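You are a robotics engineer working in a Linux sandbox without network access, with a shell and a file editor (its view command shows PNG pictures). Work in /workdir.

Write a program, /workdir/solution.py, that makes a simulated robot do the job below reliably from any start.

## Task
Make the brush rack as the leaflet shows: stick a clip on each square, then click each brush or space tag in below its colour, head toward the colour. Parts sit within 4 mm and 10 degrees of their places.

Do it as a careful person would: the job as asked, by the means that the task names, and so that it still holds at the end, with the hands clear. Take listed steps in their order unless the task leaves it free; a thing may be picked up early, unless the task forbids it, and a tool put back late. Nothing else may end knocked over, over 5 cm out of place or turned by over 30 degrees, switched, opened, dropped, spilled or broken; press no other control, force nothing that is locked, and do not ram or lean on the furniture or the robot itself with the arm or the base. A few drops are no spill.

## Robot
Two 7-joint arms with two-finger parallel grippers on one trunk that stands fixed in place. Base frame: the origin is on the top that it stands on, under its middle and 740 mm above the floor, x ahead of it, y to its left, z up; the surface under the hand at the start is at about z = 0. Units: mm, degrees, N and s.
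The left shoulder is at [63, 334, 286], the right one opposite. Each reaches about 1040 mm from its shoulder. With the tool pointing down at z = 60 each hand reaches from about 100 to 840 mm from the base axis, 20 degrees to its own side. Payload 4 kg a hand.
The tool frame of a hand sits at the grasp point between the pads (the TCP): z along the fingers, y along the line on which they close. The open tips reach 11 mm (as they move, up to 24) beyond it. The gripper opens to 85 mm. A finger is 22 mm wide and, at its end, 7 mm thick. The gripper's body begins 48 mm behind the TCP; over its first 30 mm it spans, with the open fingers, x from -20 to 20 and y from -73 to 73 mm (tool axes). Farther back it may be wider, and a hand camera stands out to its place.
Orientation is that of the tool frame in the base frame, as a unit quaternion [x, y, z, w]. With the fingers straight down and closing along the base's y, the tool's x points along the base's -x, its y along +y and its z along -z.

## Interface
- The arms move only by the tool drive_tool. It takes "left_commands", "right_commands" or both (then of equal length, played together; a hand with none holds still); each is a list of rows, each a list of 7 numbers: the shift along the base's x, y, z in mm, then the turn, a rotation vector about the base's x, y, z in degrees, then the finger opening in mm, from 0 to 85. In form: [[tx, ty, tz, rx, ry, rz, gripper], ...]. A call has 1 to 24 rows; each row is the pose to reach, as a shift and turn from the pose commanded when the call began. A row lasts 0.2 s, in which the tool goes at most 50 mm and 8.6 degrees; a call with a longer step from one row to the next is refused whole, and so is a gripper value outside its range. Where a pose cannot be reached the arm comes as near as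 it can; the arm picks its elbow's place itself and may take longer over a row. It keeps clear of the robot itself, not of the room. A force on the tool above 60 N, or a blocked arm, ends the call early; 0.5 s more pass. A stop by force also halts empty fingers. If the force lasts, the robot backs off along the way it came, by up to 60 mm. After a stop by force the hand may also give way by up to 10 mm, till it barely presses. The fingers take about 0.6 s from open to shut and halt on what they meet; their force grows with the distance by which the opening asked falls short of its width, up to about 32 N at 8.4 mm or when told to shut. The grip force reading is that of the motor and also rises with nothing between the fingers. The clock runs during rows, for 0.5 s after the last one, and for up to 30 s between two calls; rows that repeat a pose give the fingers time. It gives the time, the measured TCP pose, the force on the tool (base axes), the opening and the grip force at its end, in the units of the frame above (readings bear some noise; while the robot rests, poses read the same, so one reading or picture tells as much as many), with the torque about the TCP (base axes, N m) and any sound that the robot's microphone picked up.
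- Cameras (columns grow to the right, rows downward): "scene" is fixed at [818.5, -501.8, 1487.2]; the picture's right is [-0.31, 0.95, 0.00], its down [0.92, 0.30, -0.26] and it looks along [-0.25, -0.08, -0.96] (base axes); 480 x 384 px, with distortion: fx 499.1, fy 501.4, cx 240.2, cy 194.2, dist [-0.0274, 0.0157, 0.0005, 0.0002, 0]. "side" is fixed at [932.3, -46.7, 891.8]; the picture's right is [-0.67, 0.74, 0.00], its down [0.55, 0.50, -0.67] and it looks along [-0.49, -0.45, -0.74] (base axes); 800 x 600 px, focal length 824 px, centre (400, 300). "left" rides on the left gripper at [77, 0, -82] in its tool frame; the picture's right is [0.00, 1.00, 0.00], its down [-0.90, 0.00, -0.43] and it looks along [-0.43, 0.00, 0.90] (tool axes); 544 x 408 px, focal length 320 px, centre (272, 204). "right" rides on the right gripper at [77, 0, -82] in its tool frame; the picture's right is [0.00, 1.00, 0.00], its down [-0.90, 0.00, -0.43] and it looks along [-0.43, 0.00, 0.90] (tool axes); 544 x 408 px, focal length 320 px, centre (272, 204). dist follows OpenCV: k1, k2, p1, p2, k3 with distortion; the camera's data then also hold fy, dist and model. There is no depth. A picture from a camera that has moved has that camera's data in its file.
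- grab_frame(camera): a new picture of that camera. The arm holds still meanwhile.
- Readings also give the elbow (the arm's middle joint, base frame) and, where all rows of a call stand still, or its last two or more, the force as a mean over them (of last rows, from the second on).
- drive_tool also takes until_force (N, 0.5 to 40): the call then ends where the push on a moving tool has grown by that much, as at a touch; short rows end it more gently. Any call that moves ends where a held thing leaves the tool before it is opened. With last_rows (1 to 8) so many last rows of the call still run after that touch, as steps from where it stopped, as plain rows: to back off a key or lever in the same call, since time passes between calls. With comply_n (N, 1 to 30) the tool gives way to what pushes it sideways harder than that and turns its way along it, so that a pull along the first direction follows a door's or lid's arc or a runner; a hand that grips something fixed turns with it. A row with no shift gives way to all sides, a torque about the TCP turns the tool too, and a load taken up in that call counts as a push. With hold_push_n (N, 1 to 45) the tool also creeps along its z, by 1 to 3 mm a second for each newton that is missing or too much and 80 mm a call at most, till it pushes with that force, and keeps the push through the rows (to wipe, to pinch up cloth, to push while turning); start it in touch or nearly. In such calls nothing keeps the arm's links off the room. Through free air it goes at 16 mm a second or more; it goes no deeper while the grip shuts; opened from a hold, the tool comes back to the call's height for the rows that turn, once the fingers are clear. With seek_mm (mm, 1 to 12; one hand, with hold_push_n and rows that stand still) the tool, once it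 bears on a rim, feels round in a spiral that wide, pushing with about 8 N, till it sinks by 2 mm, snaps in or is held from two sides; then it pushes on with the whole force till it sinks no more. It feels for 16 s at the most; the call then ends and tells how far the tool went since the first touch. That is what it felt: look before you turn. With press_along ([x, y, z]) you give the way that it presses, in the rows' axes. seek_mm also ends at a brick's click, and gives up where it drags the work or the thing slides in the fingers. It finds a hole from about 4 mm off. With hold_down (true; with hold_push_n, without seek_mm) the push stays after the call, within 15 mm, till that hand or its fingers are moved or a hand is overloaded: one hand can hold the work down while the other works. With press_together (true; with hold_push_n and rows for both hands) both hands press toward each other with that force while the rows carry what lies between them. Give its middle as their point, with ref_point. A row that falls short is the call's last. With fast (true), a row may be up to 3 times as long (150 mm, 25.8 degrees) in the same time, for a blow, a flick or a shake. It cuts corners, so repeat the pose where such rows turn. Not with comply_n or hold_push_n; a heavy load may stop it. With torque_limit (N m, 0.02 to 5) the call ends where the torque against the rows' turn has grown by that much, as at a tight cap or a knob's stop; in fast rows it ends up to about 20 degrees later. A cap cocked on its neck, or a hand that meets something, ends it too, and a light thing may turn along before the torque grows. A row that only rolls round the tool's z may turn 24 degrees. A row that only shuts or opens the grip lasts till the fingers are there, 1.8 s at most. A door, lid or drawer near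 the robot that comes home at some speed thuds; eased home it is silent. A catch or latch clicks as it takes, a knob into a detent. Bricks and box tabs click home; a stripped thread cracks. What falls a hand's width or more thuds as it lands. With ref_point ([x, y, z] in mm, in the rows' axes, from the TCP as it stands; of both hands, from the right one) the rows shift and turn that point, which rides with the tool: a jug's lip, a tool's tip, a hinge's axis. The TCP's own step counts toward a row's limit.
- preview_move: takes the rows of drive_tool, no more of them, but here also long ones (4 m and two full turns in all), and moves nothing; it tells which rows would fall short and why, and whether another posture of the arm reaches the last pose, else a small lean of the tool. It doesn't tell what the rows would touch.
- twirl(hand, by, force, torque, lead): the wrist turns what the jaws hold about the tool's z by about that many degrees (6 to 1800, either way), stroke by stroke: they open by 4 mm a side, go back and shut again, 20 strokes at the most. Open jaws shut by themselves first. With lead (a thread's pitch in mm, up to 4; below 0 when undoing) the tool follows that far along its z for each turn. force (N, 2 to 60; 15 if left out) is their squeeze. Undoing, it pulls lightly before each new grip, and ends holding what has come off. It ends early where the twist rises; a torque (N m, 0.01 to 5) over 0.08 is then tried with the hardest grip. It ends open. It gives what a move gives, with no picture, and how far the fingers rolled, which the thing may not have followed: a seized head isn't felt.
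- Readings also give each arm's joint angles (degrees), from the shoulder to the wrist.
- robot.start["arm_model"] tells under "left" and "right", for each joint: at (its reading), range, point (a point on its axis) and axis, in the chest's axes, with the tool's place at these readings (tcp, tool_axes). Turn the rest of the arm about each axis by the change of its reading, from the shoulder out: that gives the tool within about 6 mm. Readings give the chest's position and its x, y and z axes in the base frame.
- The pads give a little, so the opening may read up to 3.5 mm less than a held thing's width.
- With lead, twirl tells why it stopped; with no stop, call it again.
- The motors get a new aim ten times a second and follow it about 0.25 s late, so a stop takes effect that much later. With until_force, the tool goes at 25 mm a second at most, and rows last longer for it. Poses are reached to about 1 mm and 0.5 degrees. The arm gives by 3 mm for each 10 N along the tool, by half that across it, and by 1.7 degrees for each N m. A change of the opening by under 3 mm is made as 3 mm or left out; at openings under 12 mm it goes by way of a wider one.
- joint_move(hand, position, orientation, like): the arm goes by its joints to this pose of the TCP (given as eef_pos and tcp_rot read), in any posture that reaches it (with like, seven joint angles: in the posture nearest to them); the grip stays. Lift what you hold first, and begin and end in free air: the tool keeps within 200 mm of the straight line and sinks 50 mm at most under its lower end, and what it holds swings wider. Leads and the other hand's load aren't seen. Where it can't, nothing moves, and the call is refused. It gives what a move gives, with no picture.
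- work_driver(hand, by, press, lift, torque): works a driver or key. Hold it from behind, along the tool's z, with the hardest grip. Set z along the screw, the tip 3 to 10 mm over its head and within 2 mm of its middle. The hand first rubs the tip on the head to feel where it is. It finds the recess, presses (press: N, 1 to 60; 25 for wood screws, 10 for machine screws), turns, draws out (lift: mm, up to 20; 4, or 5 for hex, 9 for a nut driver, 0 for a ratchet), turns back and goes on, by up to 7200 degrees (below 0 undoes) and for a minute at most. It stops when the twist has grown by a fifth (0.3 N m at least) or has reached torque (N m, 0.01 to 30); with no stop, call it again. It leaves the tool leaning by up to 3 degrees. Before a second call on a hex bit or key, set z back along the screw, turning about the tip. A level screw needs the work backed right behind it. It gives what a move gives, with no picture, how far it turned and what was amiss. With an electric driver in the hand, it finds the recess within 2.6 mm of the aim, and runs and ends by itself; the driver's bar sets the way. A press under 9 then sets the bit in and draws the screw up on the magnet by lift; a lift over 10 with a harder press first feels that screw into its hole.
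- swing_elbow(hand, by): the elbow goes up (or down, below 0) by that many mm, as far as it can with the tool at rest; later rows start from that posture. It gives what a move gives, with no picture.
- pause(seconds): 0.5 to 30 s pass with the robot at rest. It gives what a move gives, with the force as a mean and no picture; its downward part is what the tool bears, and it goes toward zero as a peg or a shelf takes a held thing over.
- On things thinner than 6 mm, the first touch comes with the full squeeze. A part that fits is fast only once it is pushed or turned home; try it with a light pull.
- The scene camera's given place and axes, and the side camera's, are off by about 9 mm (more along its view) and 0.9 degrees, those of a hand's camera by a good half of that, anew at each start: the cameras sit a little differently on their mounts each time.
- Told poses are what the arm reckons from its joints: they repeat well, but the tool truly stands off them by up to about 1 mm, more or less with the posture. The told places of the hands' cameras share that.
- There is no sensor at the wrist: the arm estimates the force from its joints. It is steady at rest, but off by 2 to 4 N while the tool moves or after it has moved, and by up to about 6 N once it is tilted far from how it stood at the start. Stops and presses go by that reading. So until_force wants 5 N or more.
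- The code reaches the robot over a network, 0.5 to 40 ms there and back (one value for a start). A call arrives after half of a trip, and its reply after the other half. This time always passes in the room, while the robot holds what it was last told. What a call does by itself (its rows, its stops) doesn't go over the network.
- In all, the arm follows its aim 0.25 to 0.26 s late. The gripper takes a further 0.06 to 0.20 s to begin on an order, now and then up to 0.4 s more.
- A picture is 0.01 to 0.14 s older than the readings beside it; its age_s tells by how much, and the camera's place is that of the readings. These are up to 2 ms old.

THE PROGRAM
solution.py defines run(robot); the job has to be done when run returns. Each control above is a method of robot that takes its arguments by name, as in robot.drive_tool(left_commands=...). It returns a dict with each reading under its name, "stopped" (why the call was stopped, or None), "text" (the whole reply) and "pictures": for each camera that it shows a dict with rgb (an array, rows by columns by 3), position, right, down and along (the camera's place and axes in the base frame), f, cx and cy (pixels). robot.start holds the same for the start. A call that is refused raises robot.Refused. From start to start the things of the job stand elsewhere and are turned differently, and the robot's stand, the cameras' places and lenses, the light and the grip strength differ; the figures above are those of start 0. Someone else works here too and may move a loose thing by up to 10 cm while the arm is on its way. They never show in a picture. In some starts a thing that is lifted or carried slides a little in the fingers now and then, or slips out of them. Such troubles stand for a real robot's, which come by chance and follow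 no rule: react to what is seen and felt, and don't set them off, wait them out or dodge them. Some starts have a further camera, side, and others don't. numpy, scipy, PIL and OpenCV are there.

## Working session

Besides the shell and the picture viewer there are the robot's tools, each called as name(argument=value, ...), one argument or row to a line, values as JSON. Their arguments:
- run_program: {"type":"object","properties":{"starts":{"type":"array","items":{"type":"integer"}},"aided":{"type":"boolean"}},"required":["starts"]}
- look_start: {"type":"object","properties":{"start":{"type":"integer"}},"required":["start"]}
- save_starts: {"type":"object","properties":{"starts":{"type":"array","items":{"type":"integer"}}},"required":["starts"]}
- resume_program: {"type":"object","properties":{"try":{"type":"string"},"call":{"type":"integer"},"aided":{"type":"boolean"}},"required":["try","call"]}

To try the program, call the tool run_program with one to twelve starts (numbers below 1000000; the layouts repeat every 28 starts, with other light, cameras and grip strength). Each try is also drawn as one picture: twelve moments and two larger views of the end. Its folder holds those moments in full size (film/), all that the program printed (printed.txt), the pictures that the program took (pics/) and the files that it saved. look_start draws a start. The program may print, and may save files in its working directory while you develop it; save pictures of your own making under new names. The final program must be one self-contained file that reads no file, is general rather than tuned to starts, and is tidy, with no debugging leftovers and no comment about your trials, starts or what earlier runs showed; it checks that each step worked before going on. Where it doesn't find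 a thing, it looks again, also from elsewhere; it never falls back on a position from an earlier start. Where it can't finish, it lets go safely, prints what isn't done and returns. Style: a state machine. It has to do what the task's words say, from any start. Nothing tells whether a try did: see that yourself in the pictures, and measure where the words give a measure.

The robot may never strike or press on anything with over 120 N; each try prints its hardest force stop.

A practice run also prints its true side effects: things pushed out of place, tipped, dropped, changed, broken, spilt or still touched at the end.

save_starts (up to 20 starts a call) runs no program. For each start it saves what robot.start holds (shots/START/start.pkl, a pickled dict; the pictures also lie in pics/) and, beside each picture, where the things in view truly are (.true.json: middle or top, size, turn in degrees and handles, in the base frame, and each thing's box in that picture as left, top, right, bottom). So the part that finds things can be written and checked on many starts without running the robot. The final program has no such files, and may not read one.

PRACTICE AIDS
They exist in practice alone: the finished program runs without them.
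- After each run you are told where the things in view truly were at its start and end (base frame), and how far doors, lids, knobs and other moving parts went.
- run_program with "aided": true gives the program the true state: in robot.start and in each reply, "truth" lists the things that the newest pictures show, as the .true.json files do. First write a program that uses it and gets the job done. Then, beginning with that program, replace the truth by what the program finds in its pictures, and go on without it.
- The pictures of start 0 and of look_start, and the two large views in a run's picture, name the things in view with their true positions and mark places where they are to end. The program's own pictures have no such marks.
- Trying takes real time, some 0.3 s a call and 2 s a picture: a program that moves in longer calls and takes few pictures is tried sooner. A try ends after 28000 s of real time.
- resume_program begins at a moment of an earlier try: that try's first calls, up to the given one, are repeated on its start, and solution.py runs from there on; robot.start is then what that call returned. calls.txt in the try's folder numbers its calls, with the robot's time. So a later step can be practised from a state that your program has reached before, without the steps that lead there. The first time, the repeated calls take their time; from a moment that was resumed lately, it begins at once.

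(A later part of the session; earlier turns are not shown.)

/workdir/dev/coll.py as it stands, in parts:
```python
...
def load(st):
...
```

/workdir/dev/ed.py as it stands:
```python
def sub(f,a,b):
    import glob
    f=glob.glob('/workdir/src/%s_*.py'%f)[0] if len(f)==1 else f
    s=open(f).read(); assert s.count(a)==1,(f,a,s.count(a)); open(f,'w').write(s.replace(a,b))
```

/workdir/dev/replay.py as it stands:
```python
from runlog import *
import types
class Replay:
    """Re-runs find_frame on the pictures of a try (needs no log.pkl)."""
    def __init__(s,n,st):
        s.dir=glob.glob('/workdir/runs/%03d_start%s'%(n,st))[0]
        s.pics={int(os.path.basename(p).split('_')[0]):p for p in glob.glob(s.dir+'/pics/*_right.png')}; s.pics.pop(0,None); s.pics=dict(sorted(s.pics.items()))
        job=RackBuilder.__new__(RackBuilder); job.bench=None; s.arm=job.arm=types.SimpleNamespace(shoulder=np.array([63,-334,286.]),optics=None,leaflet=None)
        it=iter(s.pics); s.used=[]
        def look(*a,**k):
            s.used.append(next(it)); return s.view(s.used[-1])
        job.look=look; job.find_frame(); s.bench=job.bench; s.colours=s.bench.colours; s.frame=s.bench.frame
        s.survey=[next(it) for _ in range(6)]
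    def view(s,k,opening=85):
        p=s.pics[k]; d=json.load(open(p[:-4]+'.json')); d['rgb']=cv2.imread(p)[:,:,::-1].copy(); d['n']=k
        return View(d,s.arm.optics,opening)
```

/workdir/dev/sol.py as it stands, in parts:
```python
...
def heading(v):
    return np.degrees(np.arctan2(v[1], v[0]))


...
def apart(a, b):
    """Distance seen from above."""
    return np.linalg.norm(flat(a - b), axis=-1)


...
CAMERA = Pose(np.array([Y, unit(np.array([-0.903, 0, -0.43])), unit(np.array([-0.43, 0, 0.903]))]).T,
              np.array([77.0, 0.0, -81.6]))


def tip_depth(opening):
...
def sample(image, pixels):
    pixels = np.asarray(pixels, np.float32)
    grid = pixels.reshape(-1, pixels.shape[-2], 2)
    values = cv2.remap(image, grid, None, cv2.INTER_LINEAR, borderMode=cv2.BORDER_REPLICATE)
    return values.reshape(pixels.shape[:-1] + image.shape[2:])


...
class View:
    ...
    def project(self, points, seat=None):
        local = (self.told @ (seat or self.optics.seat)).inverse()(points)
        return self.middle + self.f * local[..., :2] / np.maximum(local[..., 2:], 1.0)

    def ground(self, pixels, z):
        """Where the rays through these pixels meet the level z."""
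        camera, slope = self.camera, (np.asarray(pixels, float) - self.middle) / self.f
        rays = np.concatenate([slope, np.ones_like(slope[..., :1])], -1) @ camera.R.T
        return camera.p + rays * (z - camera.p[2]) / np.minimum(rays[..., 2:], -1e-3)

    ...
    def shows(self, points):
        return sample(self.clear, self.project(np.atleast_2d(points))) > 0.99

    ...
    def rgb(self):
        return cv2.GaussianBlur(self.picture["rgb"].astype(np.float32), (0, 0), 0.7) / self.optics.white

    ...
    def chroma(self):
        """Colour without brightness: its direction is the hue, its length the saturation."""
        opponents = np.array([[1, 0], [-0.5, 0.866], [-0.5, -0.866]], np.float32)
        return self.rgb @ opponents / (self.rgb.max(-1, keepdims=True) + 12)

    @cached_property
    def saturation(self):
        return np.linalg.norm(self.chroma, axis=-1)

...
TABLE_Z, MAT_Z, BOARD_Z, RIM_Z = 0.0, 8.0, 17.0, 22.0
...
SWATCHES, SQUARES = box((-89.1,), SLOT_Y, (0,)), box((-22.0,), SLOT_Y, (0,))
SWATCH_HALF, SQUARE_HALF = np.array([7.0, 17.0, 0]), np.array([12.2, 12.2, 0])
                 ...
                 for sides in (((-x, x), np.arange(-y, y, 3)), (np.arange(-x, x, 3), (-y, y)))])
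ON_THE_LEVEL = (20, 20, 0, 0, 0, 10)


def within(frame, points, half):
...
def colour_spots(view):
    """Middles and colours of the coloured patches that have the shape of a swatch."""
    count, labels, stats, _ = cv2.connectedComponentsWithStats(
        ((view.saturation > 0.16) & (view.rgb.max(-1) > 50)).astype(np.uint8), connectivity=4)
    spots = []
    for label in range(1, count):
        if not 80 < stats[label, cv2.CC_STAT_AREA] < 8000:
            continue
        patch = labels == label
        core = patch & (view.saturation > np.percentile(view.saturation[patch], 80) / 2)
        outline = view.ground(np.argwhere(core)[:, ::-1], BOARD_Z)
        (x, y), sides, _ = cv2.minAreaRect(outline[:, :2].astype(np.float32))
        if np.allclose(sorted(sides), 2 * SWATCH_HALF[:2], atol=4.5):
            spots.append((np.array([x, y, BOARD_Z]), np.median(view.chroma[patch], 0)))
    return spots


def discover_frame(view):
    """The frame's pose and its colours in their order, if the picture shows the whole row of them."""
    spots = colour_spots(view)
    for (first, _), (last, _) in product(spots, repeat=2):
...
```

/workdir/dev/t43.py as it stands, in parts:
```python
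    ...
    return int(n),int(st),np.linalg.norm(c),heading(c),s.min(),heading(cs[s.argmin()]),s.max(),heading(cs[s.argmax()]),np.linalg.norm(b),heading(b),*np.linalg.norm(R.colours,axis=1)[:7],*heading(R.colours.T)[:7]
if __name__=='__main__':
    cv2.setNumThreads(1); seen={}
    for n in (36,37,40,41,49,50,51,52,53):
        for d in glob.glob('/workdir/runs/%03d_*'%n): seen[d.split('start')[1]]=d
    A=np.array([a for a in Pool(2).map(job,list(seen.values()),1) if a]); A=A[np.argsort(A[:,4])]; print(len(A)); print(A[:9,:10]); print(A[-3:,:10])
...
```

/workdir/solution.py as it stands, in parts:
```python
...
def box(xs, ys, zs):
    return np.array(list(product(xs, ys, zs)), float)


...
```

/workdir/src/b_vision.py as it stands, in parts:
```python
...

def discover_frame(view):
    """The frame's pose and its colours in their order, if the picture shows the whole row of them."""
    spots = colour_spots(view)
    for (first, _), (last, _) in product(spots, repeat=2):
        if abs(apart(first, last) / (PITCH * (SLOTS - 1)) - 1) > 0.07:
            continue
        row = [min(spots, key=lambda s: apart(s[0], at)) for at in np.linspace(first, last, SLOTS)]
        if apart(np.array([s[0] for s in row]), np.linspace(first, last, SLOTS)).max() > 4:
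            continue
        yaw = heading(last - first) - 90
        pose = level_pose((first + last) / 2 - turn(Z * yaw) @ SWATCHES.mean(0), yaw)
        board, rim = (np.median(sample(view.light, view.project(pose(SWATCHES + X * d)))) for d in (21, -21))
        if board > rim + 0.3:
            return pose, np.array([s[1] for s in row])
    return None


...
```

View /workdir/dev/m.png

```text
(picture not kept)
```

View /workdir/dev/m53.png

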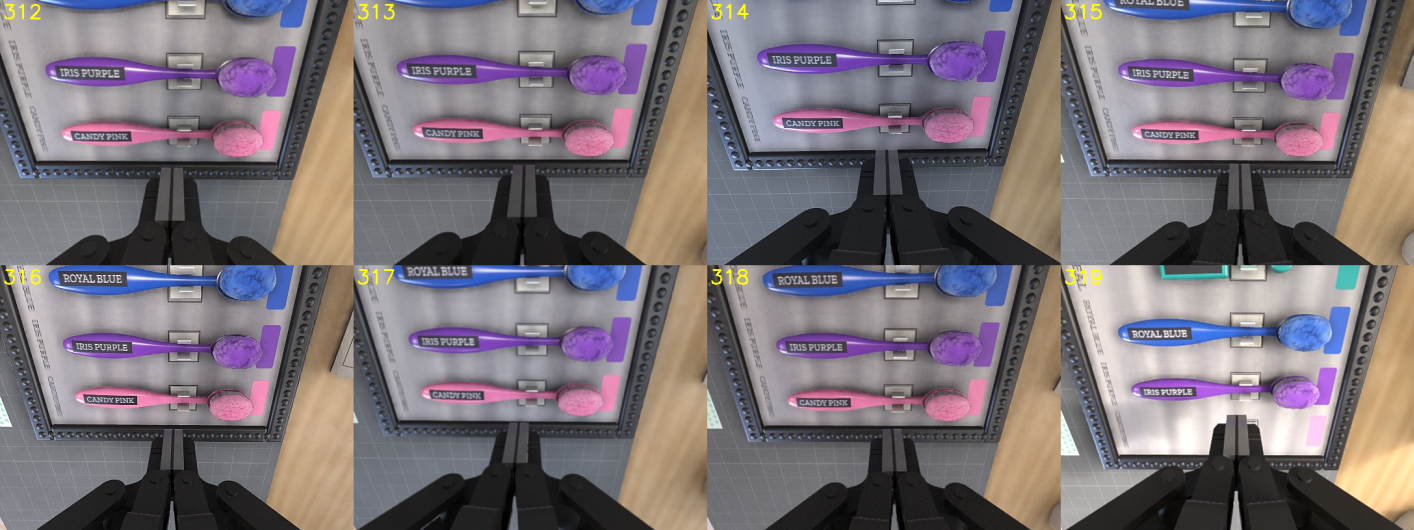

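```bash
cd /workdir/dev && git -C /workdir status 2>/dev/null | head -2; diff <(cat /workdir/solution.py) final_052.py && echo same; grep -n "deepened\|def colour_spots" ../src/*.py; sed -n 1,70p ../src/e_bench.py; grep -n "def colour_streaks" -A48 ../src/c_parts.py
```

```text
same
../src/b_vision.py:215:def colour_spots(view):
../src/b_vision.py:299:def deepened(colours, views):
../src/g_job.py:207:                self.bench = Bench(frame, deepened(colours, views), arm.leaflet)


# ---------------------------------------------------------------- what lies on the bench

BODY_CLEARANCE = 8.0
WORK_AREA = (-260, -540), (330, 540)  # in the frame's axes
GROUND_STEP = 5.0
GROUND = np.dstack(np.meshgrid(np.arange(-120, 211, GROUND_STEP), np.arange(-420, 421, GROUND_STEP), 0.0))
ALL_ROLLS = (0, 45, -45, 90, -90, 135, -135, 180)
LIKELY = {CLIP: 0.28, BRUSH: 0.3, TAG: 0.3}  # scores from afar that are worth a close look
CLEAR = {CLIP: 0.36, BRUSH: 0.45, TAG: 0.45}  # scores from afar that leave little doubt
FAINT = {CLIP: 0.21, BRUSH: 0.45, TAG: 0.45}  # scores from close by that are worth a second look
CONFIRMED = {CLIP: 0.27, BRUSH: 0.55, TAG: 0.55}  # scores from close by that are good enough to grip by
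STILL_THERE = {CLIP: 0.23, BRUSH: 0.4, TAG: 0.3}  # scores of a known part, which may catch the light


class Bench:
    """What is known of the frame, the parts and the free room round them."""

    def __init__(self, frame, colours, leaflet):
        self.frame, self.colours, self.leaflet = frame, colours, leaflet
        self.home = frame  # the mat stays where it is if the frame is pushed
        self.leads = []  # where loose parts seem to lie
        self.doubts = []  # where a part was sought or gripped in vain
        self.fitted = {}  # (slot, colour) -> the part that is fast there, in the frame's axes
        self.ground = frame(GROUND) + Z * (MAT_Z - BOARD_Z)
        self.bare = np.zeros(GROUND.shape[:2], bool)

    def may_hold(self, place):
        """Whether a part can lie at this place."""
        local = self.home.inverse()(place)[:2]
        return np.array_equal(local, np.clip(local, *WORK_AREA)) and leaflet_distance(self.leaflet, place) > 8

    def streaks(self, view, colour, level):
        swatch = self.frame(SWATCHES[colour] + box((-1, 1), (-1, 1), (0,)) * (SWATCH_HALF + 2))
        found = colour_streaks(view, self.colours[colour], self.colours, swatch, level)
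        return [streak for streak in found if self.may_hold(streak[0])]

    def note(self, view):
        """Takes in what a picture from high up shows; older sightings there count less, as things may be moved."""
        for lead in self.leads:
            if lead.colour is not None and view.shows(lead.cloud).mean() > 0.95:
                lead.score *= 0.8
        pixels = view.project(self.ground)
        grey = sample(cv2.GaussianBlur(view.saturation, (0, 0), 2), pixels) < 0.2
        self.bare = np.where(sample(view.clear, pixels) > 0.99, grey, self.bare)
        for place, contrast in clip_spots(view):
            if self.may_hold(place):
                lead = fit_clip([view], place, 5, (MAT_Z,), UPRIGHT)
                self.add(replace(lead, score=lead.score + contrast / 2))
        for colour in range(SLOTS):
            for streak in self.streaks(view, colour, MAT_Z) if (colour, colour) not in self.fitted else ():
                self.add(replace(fit_coloured([view], self.colours[colour], streak, (0, 90, -90, 180)), colour=colour))

    def comb(self, views, point):
        """Seeks clips patch by patch round this point: one that has fallen over is as grey as the mat."""
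        steps = np.arange(-160, 161, 40)
        for place in flat(point) + box(steps, steps, (MAT_Z,)):
            if self.may_hold(place) and all(view.shows(place).all() for view in views):
                levels = (BOARD_Z, RIM_Z) if within(self.frame, place, FRAME_HALF + 10) else ()
                levels += () if within(self.frame, place, BOARD_HALF) else (TABLE_Z, MAT_Z)
                self.add(fit_clip(views, place, 21, levels, UPRIGHT + FALLEN))

    def add(self, lead):
        """Keeps the best of the leads that may be one thing."""
        if lead.score < 0.8 * LIKELY[lead.shape]:
            return
        spread = 16 if lead.shape is CLIP else 50
        lead.score *= 0.7 ** sum(d.colour == lead.colour and apart(d.middle, lead.middle) < 12 for d in self.doubts)
        same = [other for other in self.leads + self.fast()
221:def colour_streaks(view, colour, palette, swatch, level):
222-    """Middle, direction and length of each long patch of this colour of the palette."""
223-    streaks = []
224-    for patch in colour_patches(view, colour, swatch):
225-        seen = np.median(view.chroma[patch], 0)
226-        if np.linalg.norm(palette - seen, axis=1).min() < 0.5 * np.linalg.norm(colour - seen):
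227-            continue
228-        points = view.ground(np.argwhere(patch)[:, ::-1], level + AXIS_Z)
229-        mean = points.mean(0)
230-        direction = np.linalg.eigh(np.cov(points.T))[1][:, 2]
231-        low, high = np.percentile((points - mean) @ direction, (0.3, 99.7))
232-        middle = mean + direction * (low + high) / 2
233-        if 45 < high - low < 230 and all(apart(middle, other) > 6 for other, _, _ in streaks):
234-            streaks.append((middle, direction, high - low))
235-    return streaks
236-
237-
238-def fit_coloured(views, colour, streak, rolls):
239-    """The brush or tag that best explains a streak."""
240-    middle, direction, length = streak
241-    response, tries = colour_edge(colour), []
242-    shapes = [shape for shape, fits in ((BRUSH, length > 90), (TAG, length < 125)) if fits]
243-    spread = ANY_WAY if len(views) > 1 else (10, 10, 0.3, 1, 1, 12)
244-    for shape, end, roll in product(shapes, (0, 180), rolls):
245-        pose = resting(shape, turn(Z * (heading(direction) + end)) @ turn(X * roll), middle, middle[2] - AXIS_Z)
246-        pose = refine(shape, pose, views, response, (16, 8, 4, 4, 3, 2), spread)
247-        tries.append(Sighting(shape, pose, colour_score(shape, pose, views, colour)))
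248-    best = max(tries, key=lambda s: s.score)
249-    return Sighting(best.shape, settle(best.shape, best.pose, views, response), best.score)
250-
251-
252-def median_blur(image, size, low, high):
253-    coded = np.clip((image - low) * 255 / (high - low), 0, 255).astype(np.uint8)
254-    planes = [cv2.medianBlur(plane, size) for plane in cv2.split(coded)]
255-    return low + cv2.merge(planes).astype(np.float32) * (high - low) / 255
256-
257-
258-def clip_spots(view):
259-    """Colourless patches as large as a clip that stand out all round, each with how clearly it does."""
260-    centre = view.ground(view.middle, MAT_Z + 3)
261-    steps = np.arange(-330, 331, 2.0)
262-    grid = centre + np.dstack(np.meshgrid(steps, steps, 0.0))
263-    pixels = view.project(grid)
264-    clear, light, chroma = (sample(image, pixels) for image in (view.clear, view.light, view.chroma))
265-    near_light, far_light = (median_blur(light, size, 3, 5.6) for size in (9, 5))
266-    near_chroma, far_chroma = (median_blur(chroma, size, -0.3, 0.3) for size in (9, 5))
267-    contrasts = []
268-    for step in np.round(ring((0, 0, 0), X * 10, Y * 10)[:, :2]).astype(int):
269-        darker = near_light - np.roll(far_light, step, (0, 1))
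```

```bash
cd /workdir/dev && cat > t45.py <<'E'
from replay import *
from multiprocessing import Pool
import sys
def job(d):
    n,st=d.split('/')[-1].split('_start')
    try: R=Replay(int(n),st)
    except Exception as e: print('FAIL',d,repr(e)); return st,None
    return st,(R.frame.p,heading(R.frame.R[:,0]),R.colours,R.arm.optics.seat.p,[len(colour_spots(R.view(k))) for k in R.used])
if __name__=='__main__':
    cv2.setNumThreads(1); seen={}
    for n in (36,37,40,41,49,50,51,52,53):
        for d in glob.glob('/workdir/runs/%03d_*'%n): seen[d.split('start')[1]]=d
    pickle.dump(dict(Pool(2).map(job,list(seen.values()),1)),open(sys.argv[1],'wb'))
E
cat build.sh; time python t45.py before.pkl
python - <<'E'
from ed import sub
sub('b','''    count, labels, stats, _ = cv2.connectedComponentsWithStats(
        ((view.saturation > 0.16) & (view.rgb.max(-1) > 50)).astype(np.uint8), connectivity=4)
    spots = []
    for label in range(1, count):
        if not 80 < stats[label, cv2.CC_STAT_AREA] < 8000:
            continue
        patch = labels == label
        core = patch & (view.saturation > np.percentile(view.saturation[patch], 80) / 2)
        outline = view.ground(np.argwhere(core)[:, ::-1], BOARD_Z)
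        (x, y), sides, _ = cv2.minAreaRect(outline[:, :2].astype(np.float32))
        if np.allclose(sorted(sides), 2 * SWATCH_HALF[:2], atol=4.5):
            spots.append((np.array([x, y, BOARD_Z]), np.median(view.chroma[patch], 0)))
    return spots
''','''    spots = []
    for palest in (0.16, 0.09):
        count, labels, stats, _ = cv2.connectedComponentsWithStats(
            ((view.saturation > palest) & (view.rgb.max(-1) > 50)).astype(np.uint8), connectivity=4)
        for label in range(1, count):
            if not 80 < stats[label, cv2.CC_STAT_AREA] < 8000:
                continue
            patch = labels == label
            core = patch & (view.saturation > np.percentile(view.saturation[patch], 80) / 2)
            outline = view.ground(np.argwhere(core)[:, ::-1], BOARD_Z)
            (x, y), sides, _ = cv2.minAreaRect(outline[:, :2].astype(np.float32))
            place = np.array([x, y, BOARD_Z])
            if np.allclose(sorted(sides), 2 * SWATCH_HALF[:2], atol=4.5) and all(apart(place, s[0]) > 9 for s in spots):
                spots.append((place, np.median(view.chroma[patch], 0)))
    return spots
''')
sub('b','''        opponents = np.array([[1, 0], [-0.5, 0.866], [-0.5, -0.866]], np.float32)
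        return self.rgb @ opponents / (self.rgb.max(-1, keepdims=True) + 12)
''','''        return self.rgb @ PRIMARIES / (self.rgb.max(-1, keepdims=True) + 12)
''')
sub('b','''              np.array([77.0, 0.0, -81.6]))
''','''              np.array([77.0, 0.0, -81.6]))
PRIMARIES = np.array([[1, 0], [-0.5, 0.866], [-0.5, -0.866]], np.float32)  # the hues of red, green and blue
''')
sub('b','''def deepened(colours, views):
    """The colours, each deep enough that the table's wood doesn't pass for it; overexposure pales the swatches."""
    wood =''','''def unbleached(colour, swatch, views):
    """A swatch's colour with its strongest primary made good, if overexposure has cut that off and left it pale."""
    if np.linalg.norm(colour) < PALE:
        seen = [sample(view.chroma, view.project(swatch[None]))[0] for view in views if view.shows(swatch).all()]
        colour = max([colour, *seen], key=np.linalg.norm)
    while np.linalg.norm(colour) < PALE:
        colour = 0.99 * colour + 0.01 * PRIMARIES[np.argmax(PRIMARIES @ colour)]
    return colour


def deepened(colours, views, frame):
    """The swatches' colours as the parts have them, each deep enough that the table's wood doesn't pass for it."""
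    colours = np.array([unbleached(colour, swatch, views) for colour, swatch in zip(colours, frame(SWATCHES))])
    wood =''')
sub('b','''ON_THE_LEVEL = (20, 20, 0, 0, 0, 10)
''','''ON_THE_LEVEL = (20, 20, 0, 0, 0, 10)
PALE = 0.3  # no swatch is less saturated than this in even light
''')
sub('g','deepened(colours, views)','deepened(colours, views, frame)')
E
sh build.sh final; time python t45.py after.pkl
python - <<'E'
import pickle,numpy as np
np.set_printoptions(precision=2,suppress=True,linewidth=200)
a,b=(pickle.load(open(f,'rb')) for f in ('before.pkl','after.pkl'))
for k in a:
    if a[k] is None or b[k] is None: print(k,a[k] is None,b[k] is None); continue
    d=np.abs(a[k][0]-b[k][0]).max(); dc=np.abs(a[k][2]-b[k][2]).max()
    if d>0.05 or dc>0.005 or a[k][4]!=b[k][4]: print(k,round(d,2),round(a[k][1]-b[k][1],2),a[k][2][7],b[k][2][7],a[k][4],b[k][4])
E
```

```text
cd /workdir; cat src/[a-z]_*.py > dev/sol.py
if [ "$1" = final ]; then cp dev/sol.py solution.py; else cat dev/sol.py dev/wrap.py $1 > solution.py; fi
8 0.0 -0.0 [ 0.29 -0.13] [ 0.29 -0.13] [9, 10, 9, 6, 9, 8, 5] [13, 11, 9, 6, 9, 8, 5]
24 0.0 -0.0 [ 0.29 -0.14] [ 0.29 -0.14] [9, 8, 8, 6, 8, 7, 7] [9, 8, 8, 6, 10, 7, 7]
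14 0.0 -0.0 [ 0.29 -0.13] [ 0.29 -0.13] [9, 8, 8, 6, 9, 7, 7] [9, 8, 9, 8, 9, 7, 7]
4 0.0 0.0 [ 0.32 -0.15] [ 0.32 -0.15] [11, 9, 8, 7, 8, 6, 6] [13, 11, 8, 7, 9, 7, 6]
23 0.0 -0.0 [ 0.31 -0.13] [ 0.31 -0.13] [10, 8, 8, 6, 9, 7, 7] [10, 8, 10, 6, 10, 7, 7]
22 0.0 -0.0 [ 0.31 -0.13] [ 0.31 -0.13] [9, 8, 8, 9, 9, 7, 7] [10, 9, 8, 9, 9, 7, 7]
19 0.0 0.0 [ 0.3  -0.12] [ 0.3  -0.12] [8, 9, 8, 7, 9, 7, 7] [8, 9, 8, 7, 10, 7, 7]
0 0.0 -0.0 [ 0.31 -0.14] [ 0.31 -0.14] [9, 8, 8, 7, 8, 7, 7] [9, 8, 8, 8, 9, 7, 7]
9 0.0 0.0 [ 0.25 -0.13] [ 0.28 -0.13] [8, 9, 8, 6, 8, 6, 7] [8, 10, 8, 6, 8, 6, 7]
21 0.0 0.0 [ 0.29 -0.14] [ 0.29 -0.14] [8, 8, 8, 8, 8, 7, 7] [8, 8, 8, 8, 9, 7, 7]
6 0.0 -0.0 [ 0.24 -0.14] [ 0.27 -0.14] [9, 8, 8, 7, 8, 7, 6] [10, 8, 9, 7, 8, 7, 7]
7 0.0 0.0 [ 0.3  -0.13] [ 0.3  -0.13] [9, 10, 8, 6, 8, 6, 8] [11, 11, 8, 6, 8, 6, 8]
1 0.0 0.0 [ 0.25 -0.13] [ 0.3  -0.15] [8, 8, 8, 6, 8, 6, 7] [8, 9, 8, 6, 8, 6, 7]
3 0.0 0.0 [ 0.31 -0.14] [ 0.31 -0.14] [8, 8, 8, 6, 9, 6, 7] [8, 9, 9, 7, 9, 6, 7]
12 0.0 -0.0 [ 0.28 -0.13] [ 0.28 -0.13] [9, 8, 8, 6, 8, 5, 7] [10, 8, 8, 7, 8, 5, 7]
16 0.0 0.0 [ 0.3  -0.13] [ 0.3  -0.13] [8, 8, 8, 6, 8, 6, 7] [8, 9, 8, 6, 8, 6, 7]
10 0.0 -0.0 [ 0.3  -0.15] [ 0.3  -0.15] [8, 8, 9, 7, 10, 6, 6] [8, 8, 9, 7, 11, 6, 6]
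17 0.0 -0.0 [ 0.31 -0.14] [ 0.31 -0.14] [10, 9, 8, 9, 8, 7, 7] [10, 9, 8, 9, 9, 7, 7]
11 0.0 -0.0 [ 0.3  -0.16] [ 0.3  -0.16] [8, 8, 9, 6, 9, 6, 7] [8, 8, 9, 7, 9, 6, 7]
15 0.0 0.0 [ 0.32 -0.14] [ 0.32 -0.14] [10, 8, 8, 6, 10, 6, 6] [10, 8, 10, 8, 10, 6, 6]
13 0.0 0.0 [ 0.31 -0.14] [ 0.31 -0.14] [8, 8, 8, 6, 8, 7, 6] [8, 8, 9, 6, 8, 7, 6]
54 0.0 -0.0 [ 0.3  -0.11] [ 0.3  -0.11] [10, 8, 9, 7, 9, 7, 7] [10, 9, 9, 7, 9, 7, 7]
38 0.0 -0.0 [ 0.28 -0.15] [ 0.28 -0.15] [11, 9, 8, 6, 8, 7, 7] [13, 9, 8, 6, 10, 7, 7]
48 0.0 -0.0 [ 0.32 -0.14] [ 0.32 -0.14] [9, 8, 8, 6, 8, 6, 7] [9, 8, 8, 6, 9, 6, 7]
50 0.0 -0.0 [ 0.31 -0.14] [ 0.31 -0.14] [8, 8, 8, 7, 9, 7, 7] [8, 9, 8, 7, 9, 7, 7]
197 0.0 -0.0 [ 0.21 -0.16] [ 0.25 -0.17] [8, 9, 7, 7, 8, 6, 7] [8, 9, 7, 8, 9, 6, 7]
183 0.0 -0.0 [ 0.26 -0.17] [ 0.26 -0.17] [9, 9, 8, 6, 9, 6, 6] [9, 9, 9, 8, 10, 6, 7]
118 0.0 0.0 [ 0.32 -0.14] [ 0.32 -0.14] [8, 8, 8, 6, 8, 7, 7] [9, 8, 8, 6, 8, 7, 7]
234 0.0 0.0 [ 0.3  -0.15] [ 0.3  -0.15] [9, 8, 8, 6, 8, 7, 7] [9, 8, 8, 6, 9, 7, 7]
212 0.0 0.0 [ 0.32 -0.13] [ 0.32 -0.13] [10, 8, 8, 7, 8, 7, 7] [10, 8, 8, 8, 8, 7, 7]
195 0.0 -0.0 [ 0.28 -0.13] [ 0.28 -0.13] [8, 8, 8, 7, 10, 7, 6] [8, 8, 8, 8, 10, 7, 6]
110 0.0 0.0 [ 0.32 -0.15] [ 0.32 -0.15] [8, 8, 9, 6, 8, 7, 6] [8, 8, 9, 6, 9, 7, 6]
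222 0.0 -0.0 [ 0.29 -0.14] [ 0.29 -0.14] [8, 8, 8, 6, 8, 6, 6] [8, 9, 8, 7, 8, 6, 6]
233 0.0 -0.0 [ 0.31 -0.15] [ 0.31 -0.15] [8, 9, 8, 7, 9, 6, 7] [8, 9, 9, 7, 9, 6, 7]
114 0.0 -0.0 [ 0.27 -0.16] [ 0.27 -0.16] [9, 8, 9, 6, 8, 7, 7] [13, 9, 9, 9, 8, 7, 7]
37 0.0 0.0 [ 0.29 -0.14] [ 0.29 -0.14] [9, 8, 8, 6, 8, 6, 7] [9, 8, 8, 6, 9, 6, 7]
305 0.0 0.0 [ 0.3  -0.15] [ 0.3  -0.15] [9, 8, 8, 8, 8, 7, 7] [10, 8, 9, 9, 8, 7, 7]
307 0.0 0.0 [ 0.28 -0.14] [ 0.28 -0.14] [8, 8, 8, 6, 9, 7, 7] [8, 8, 9, 6, 10, 7, 7]
301 0.0 -0.0 [ 0.29 -0.14] [ 0.29 -0.14] [9, 9, 8, 6, 9, 6, 6] [11, 9, 9, 6, 9, 6, 6]
304 0.0 0.0 [ 0.29 -0.14] [ 0.29 -0.14] [9, 8, 8, 8, 8, 7, 8] [9, 8, 9, 8, 9, 7, 9]
306 0.0 0.0 [ 0.31 -0.13] [ 0.31 -0.13] [8, 8, 8, 6, 9, 7, 7] [8, 9, 8, 6, 10, 7, 7]
311 0.0 0.0 [ 0.29 -0.13] [ 0.29 -0.13] [8, 8, 8, 6, 10, 7, 6] [8, 8, 8, 6, 11, 7, 6]
302 0.0 -0.0 [ 0.32 -0.15] [ 0.32 -0.15] [8, 8, 8, 6, 8, 8, 7] [8, 8, 8, 7, 8, 8, 7]
310 0.0 0.0 [ 0.29 -0.15] [ 0.29 -0.15] [8, 8, 8, 6, 9, 6, 6] [10, 9, 8, 6, 9, 6, 6]
308 0.0 -0.0 [ 0.28 -0.14] [ 0.28 -0.14] [8, 8, 8, 6, 8, 6, 6] [8, 8, 9, 7, 8, 6, 6]
303 0.0 0.0 [ 0.3  -0.14] [ 0.3  -0.14] [8, 8, 8, 7, 9, 7, 7] [8, 8, 9, 7, 9, 8, 7]
300 0.0 -0.0 [ 0.28 -0.14] [ 0.28 -0.14] [8, 8, 8, 7, 9, 6, 7] [8, 8, 8, 8, 10, 6, 7]
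309 0.0 0.0 [ 0.31 -0.14] [ 0.31 -0.14] [8, 9, 8, 7, 8, 6, 7] [9, 9, 8, 7, 8, 6, 7]
315 0.0 -0.0 [ 0.31 -0.14] [ 0.31 -0.14] [10, 9, 8, 8, 8, 7, 7] [13, 9, 8, 9, 8, 7, 7]
312 0.0 -0.0 [ 0.26 -0.14] [ 0.28 -0.19] [10, 8, 9, 10, 8, 6, 8, 6, 5] [11, 10, 9, 12, 8, 7, 8, 6, 5]
316 0.0 0.0 [ 0.3  -0.14] [ 0.3  -0.14] [9, 10, 7, 7, 8, 8, 5] [10, 13, 7, 7, 9, 8, 5]
318 0.0 -0.0 [ 0.28 -0.14] [ 0.28 -0.14] [9, 8, 8, 7, 8, 7, 7] [10, 9, 8, 7, 8, 7, 7]
313 0.0 -0.0 [ 0.3  -0.14] [ 0.3  -0.14] [8, 9, 8, 6, 9, 6, 7] [8, 10, 10, 7, 9, 7, 7]
319 0.0 0.0 [ 0.13 -0.13] [ 0.28 -0.12] [8, 8, 8, 6, 9, 6, 6] [8, 9, 8, 6, 9, 6, 7]
317 0.0 -0.0 [ 0.28 -0.14] [ 0.28 -0.14] [8, 8, 8, 6, 8, 7, 7] [8, 8, 9, 6, 8, 7, 7]
real	2m20.624s
user	4m12.445s
sys	0m20.417s

real	2m26.242s
user	4m26.467s
sys	0m20.876s
```

```bash
cd /workdir/dev && python - <<'E'
from ed import sub
s=open('/workdir/src/b_vision.py').read()
i=s.index('def colour_spots'); j=s.index('def discover_frame')
s=s[:i]+'''def colour_spots(view, palest=0.16):
    """Middles and colours of the coloured patches that have the shape of a swatch."""
    count, labels, stats, _ = cv2.connectedComponentsWithStats(
        ((view.saturation > palest) & (view.rgb.max(-1) > 50)).astype(np.uint8), connectivity=4)
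    spots = []
    for label in range(1, count):
        if not 80 < stats[label, cv2.CC_STAT_AREA] < 8000:
            continue
        patch = labels == label
        core = patch & (view.saturation > np.percentile(view.saturation[patch], 80) / 2)
        outline = view.ground(np.argwhere(core)[:, ::-1], BOARD_Z)
        (x, y), sides, _ = cv2.minAreaRect(outline[:, :2].astype(np.float32))
        if np.allclose(sorted(sides), 2 * SWATCH_HALF[:2], atol=4.5):
            spots.append((np.array([x, y, BOARD_Z]), np.median(view.chroma[patch], 0)))
    return spots


'''+s[j:]
open('/workdir/src/b_vision.py','w').write(s)
sub('b','''    spots = colour_spots(view)
    for (first''','''    spots = colour_spots(view)
    spots += [faint for faint in colour_spots(view, 0.09) if all(apart(faint[0], at) > 9 for at, _ in spots)]
    for (first''')
sub('b','''        seen = [sample(view.chroma, view.project(swatch[None]))[0] for view in views if view.shows(swatch).all()]
''','''        patch = swatch + box((-3, 0, 3), (-3, 0, 3), (0,))
        seen = [sample(view.chroma, view.project(patch)).mean(0) for view in views if view.shows(patch).all()]
''')
E
sh build.sh final; time python t45.py after.pkl
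python - <<'E'
import pickle,numpy as np
np.set_printoptions(precision=2,suppress=True,linewidth=200)
a,b=(pickle.load(open(f,'rb')) for f in ('before.pkl','after.pkl'))
for k in a:
    if a[k] is None or b[k] is None: print(k,a[k] is None,b[k] is None); continue
    d=np.abs(a[k][0]-b[k][0]).max(); dc=np.abs(a[k][2]-b[k][2]).max()
    if d>0.05 or dc>0.005 or a[k][4]!=b[k][4]: print(k,round(d,2),round(a[k][1]-b[k][1],2),a[k][2][7],b[k][2][7],a[k][4],b[k][4])
E
awk 'length>120' ../solution.py
```

```text
9 0.0 0.0 [ 0.25 -0.13] [ 0.28 -0.13] [8, 9, 8, 6, 8, 6, 7] [8, 9, 8, 6, 8, 6, 7]
6 0.0 0.0 [ 0.24 -0.14] [ 0.27 -0.13] [9, 8, 8, 7, 8, 7, 6] [9, 8, 8, 7, 8, 7, 6]
1 0.0 0.0 [ 0.25 -0.13] [ 0.29 -0.15] [8, 8, 8, 6, 8, 6, 7] [8, 8, 8, 6, 8, 6, 7]
197 0.0 0.0 [ 0.21 -0.16] [ 0.27 -0.15] [8, 9, 7, 7, 8, 6, 7] [8, 9, 7, 7, 8, 6, 7]
312 0.0 0.0 [ 0.26 -0.14] [ 0.29 -0.16] [10, 8, 9, 10, 8, 6, 8, 6, 5] [10, 8, 9, 10, 8, 6, 8, 6, 5]
319 0.0 0.0 [ 0.13 -0.13] [ 0.28 -0.12] [8, 8, 8, 6, 9, 6, 6] [8, 8, 8, 6, 9, 6, 6]
real	2m17.496s
user	4m5.100s
sys	0m20.567s
```

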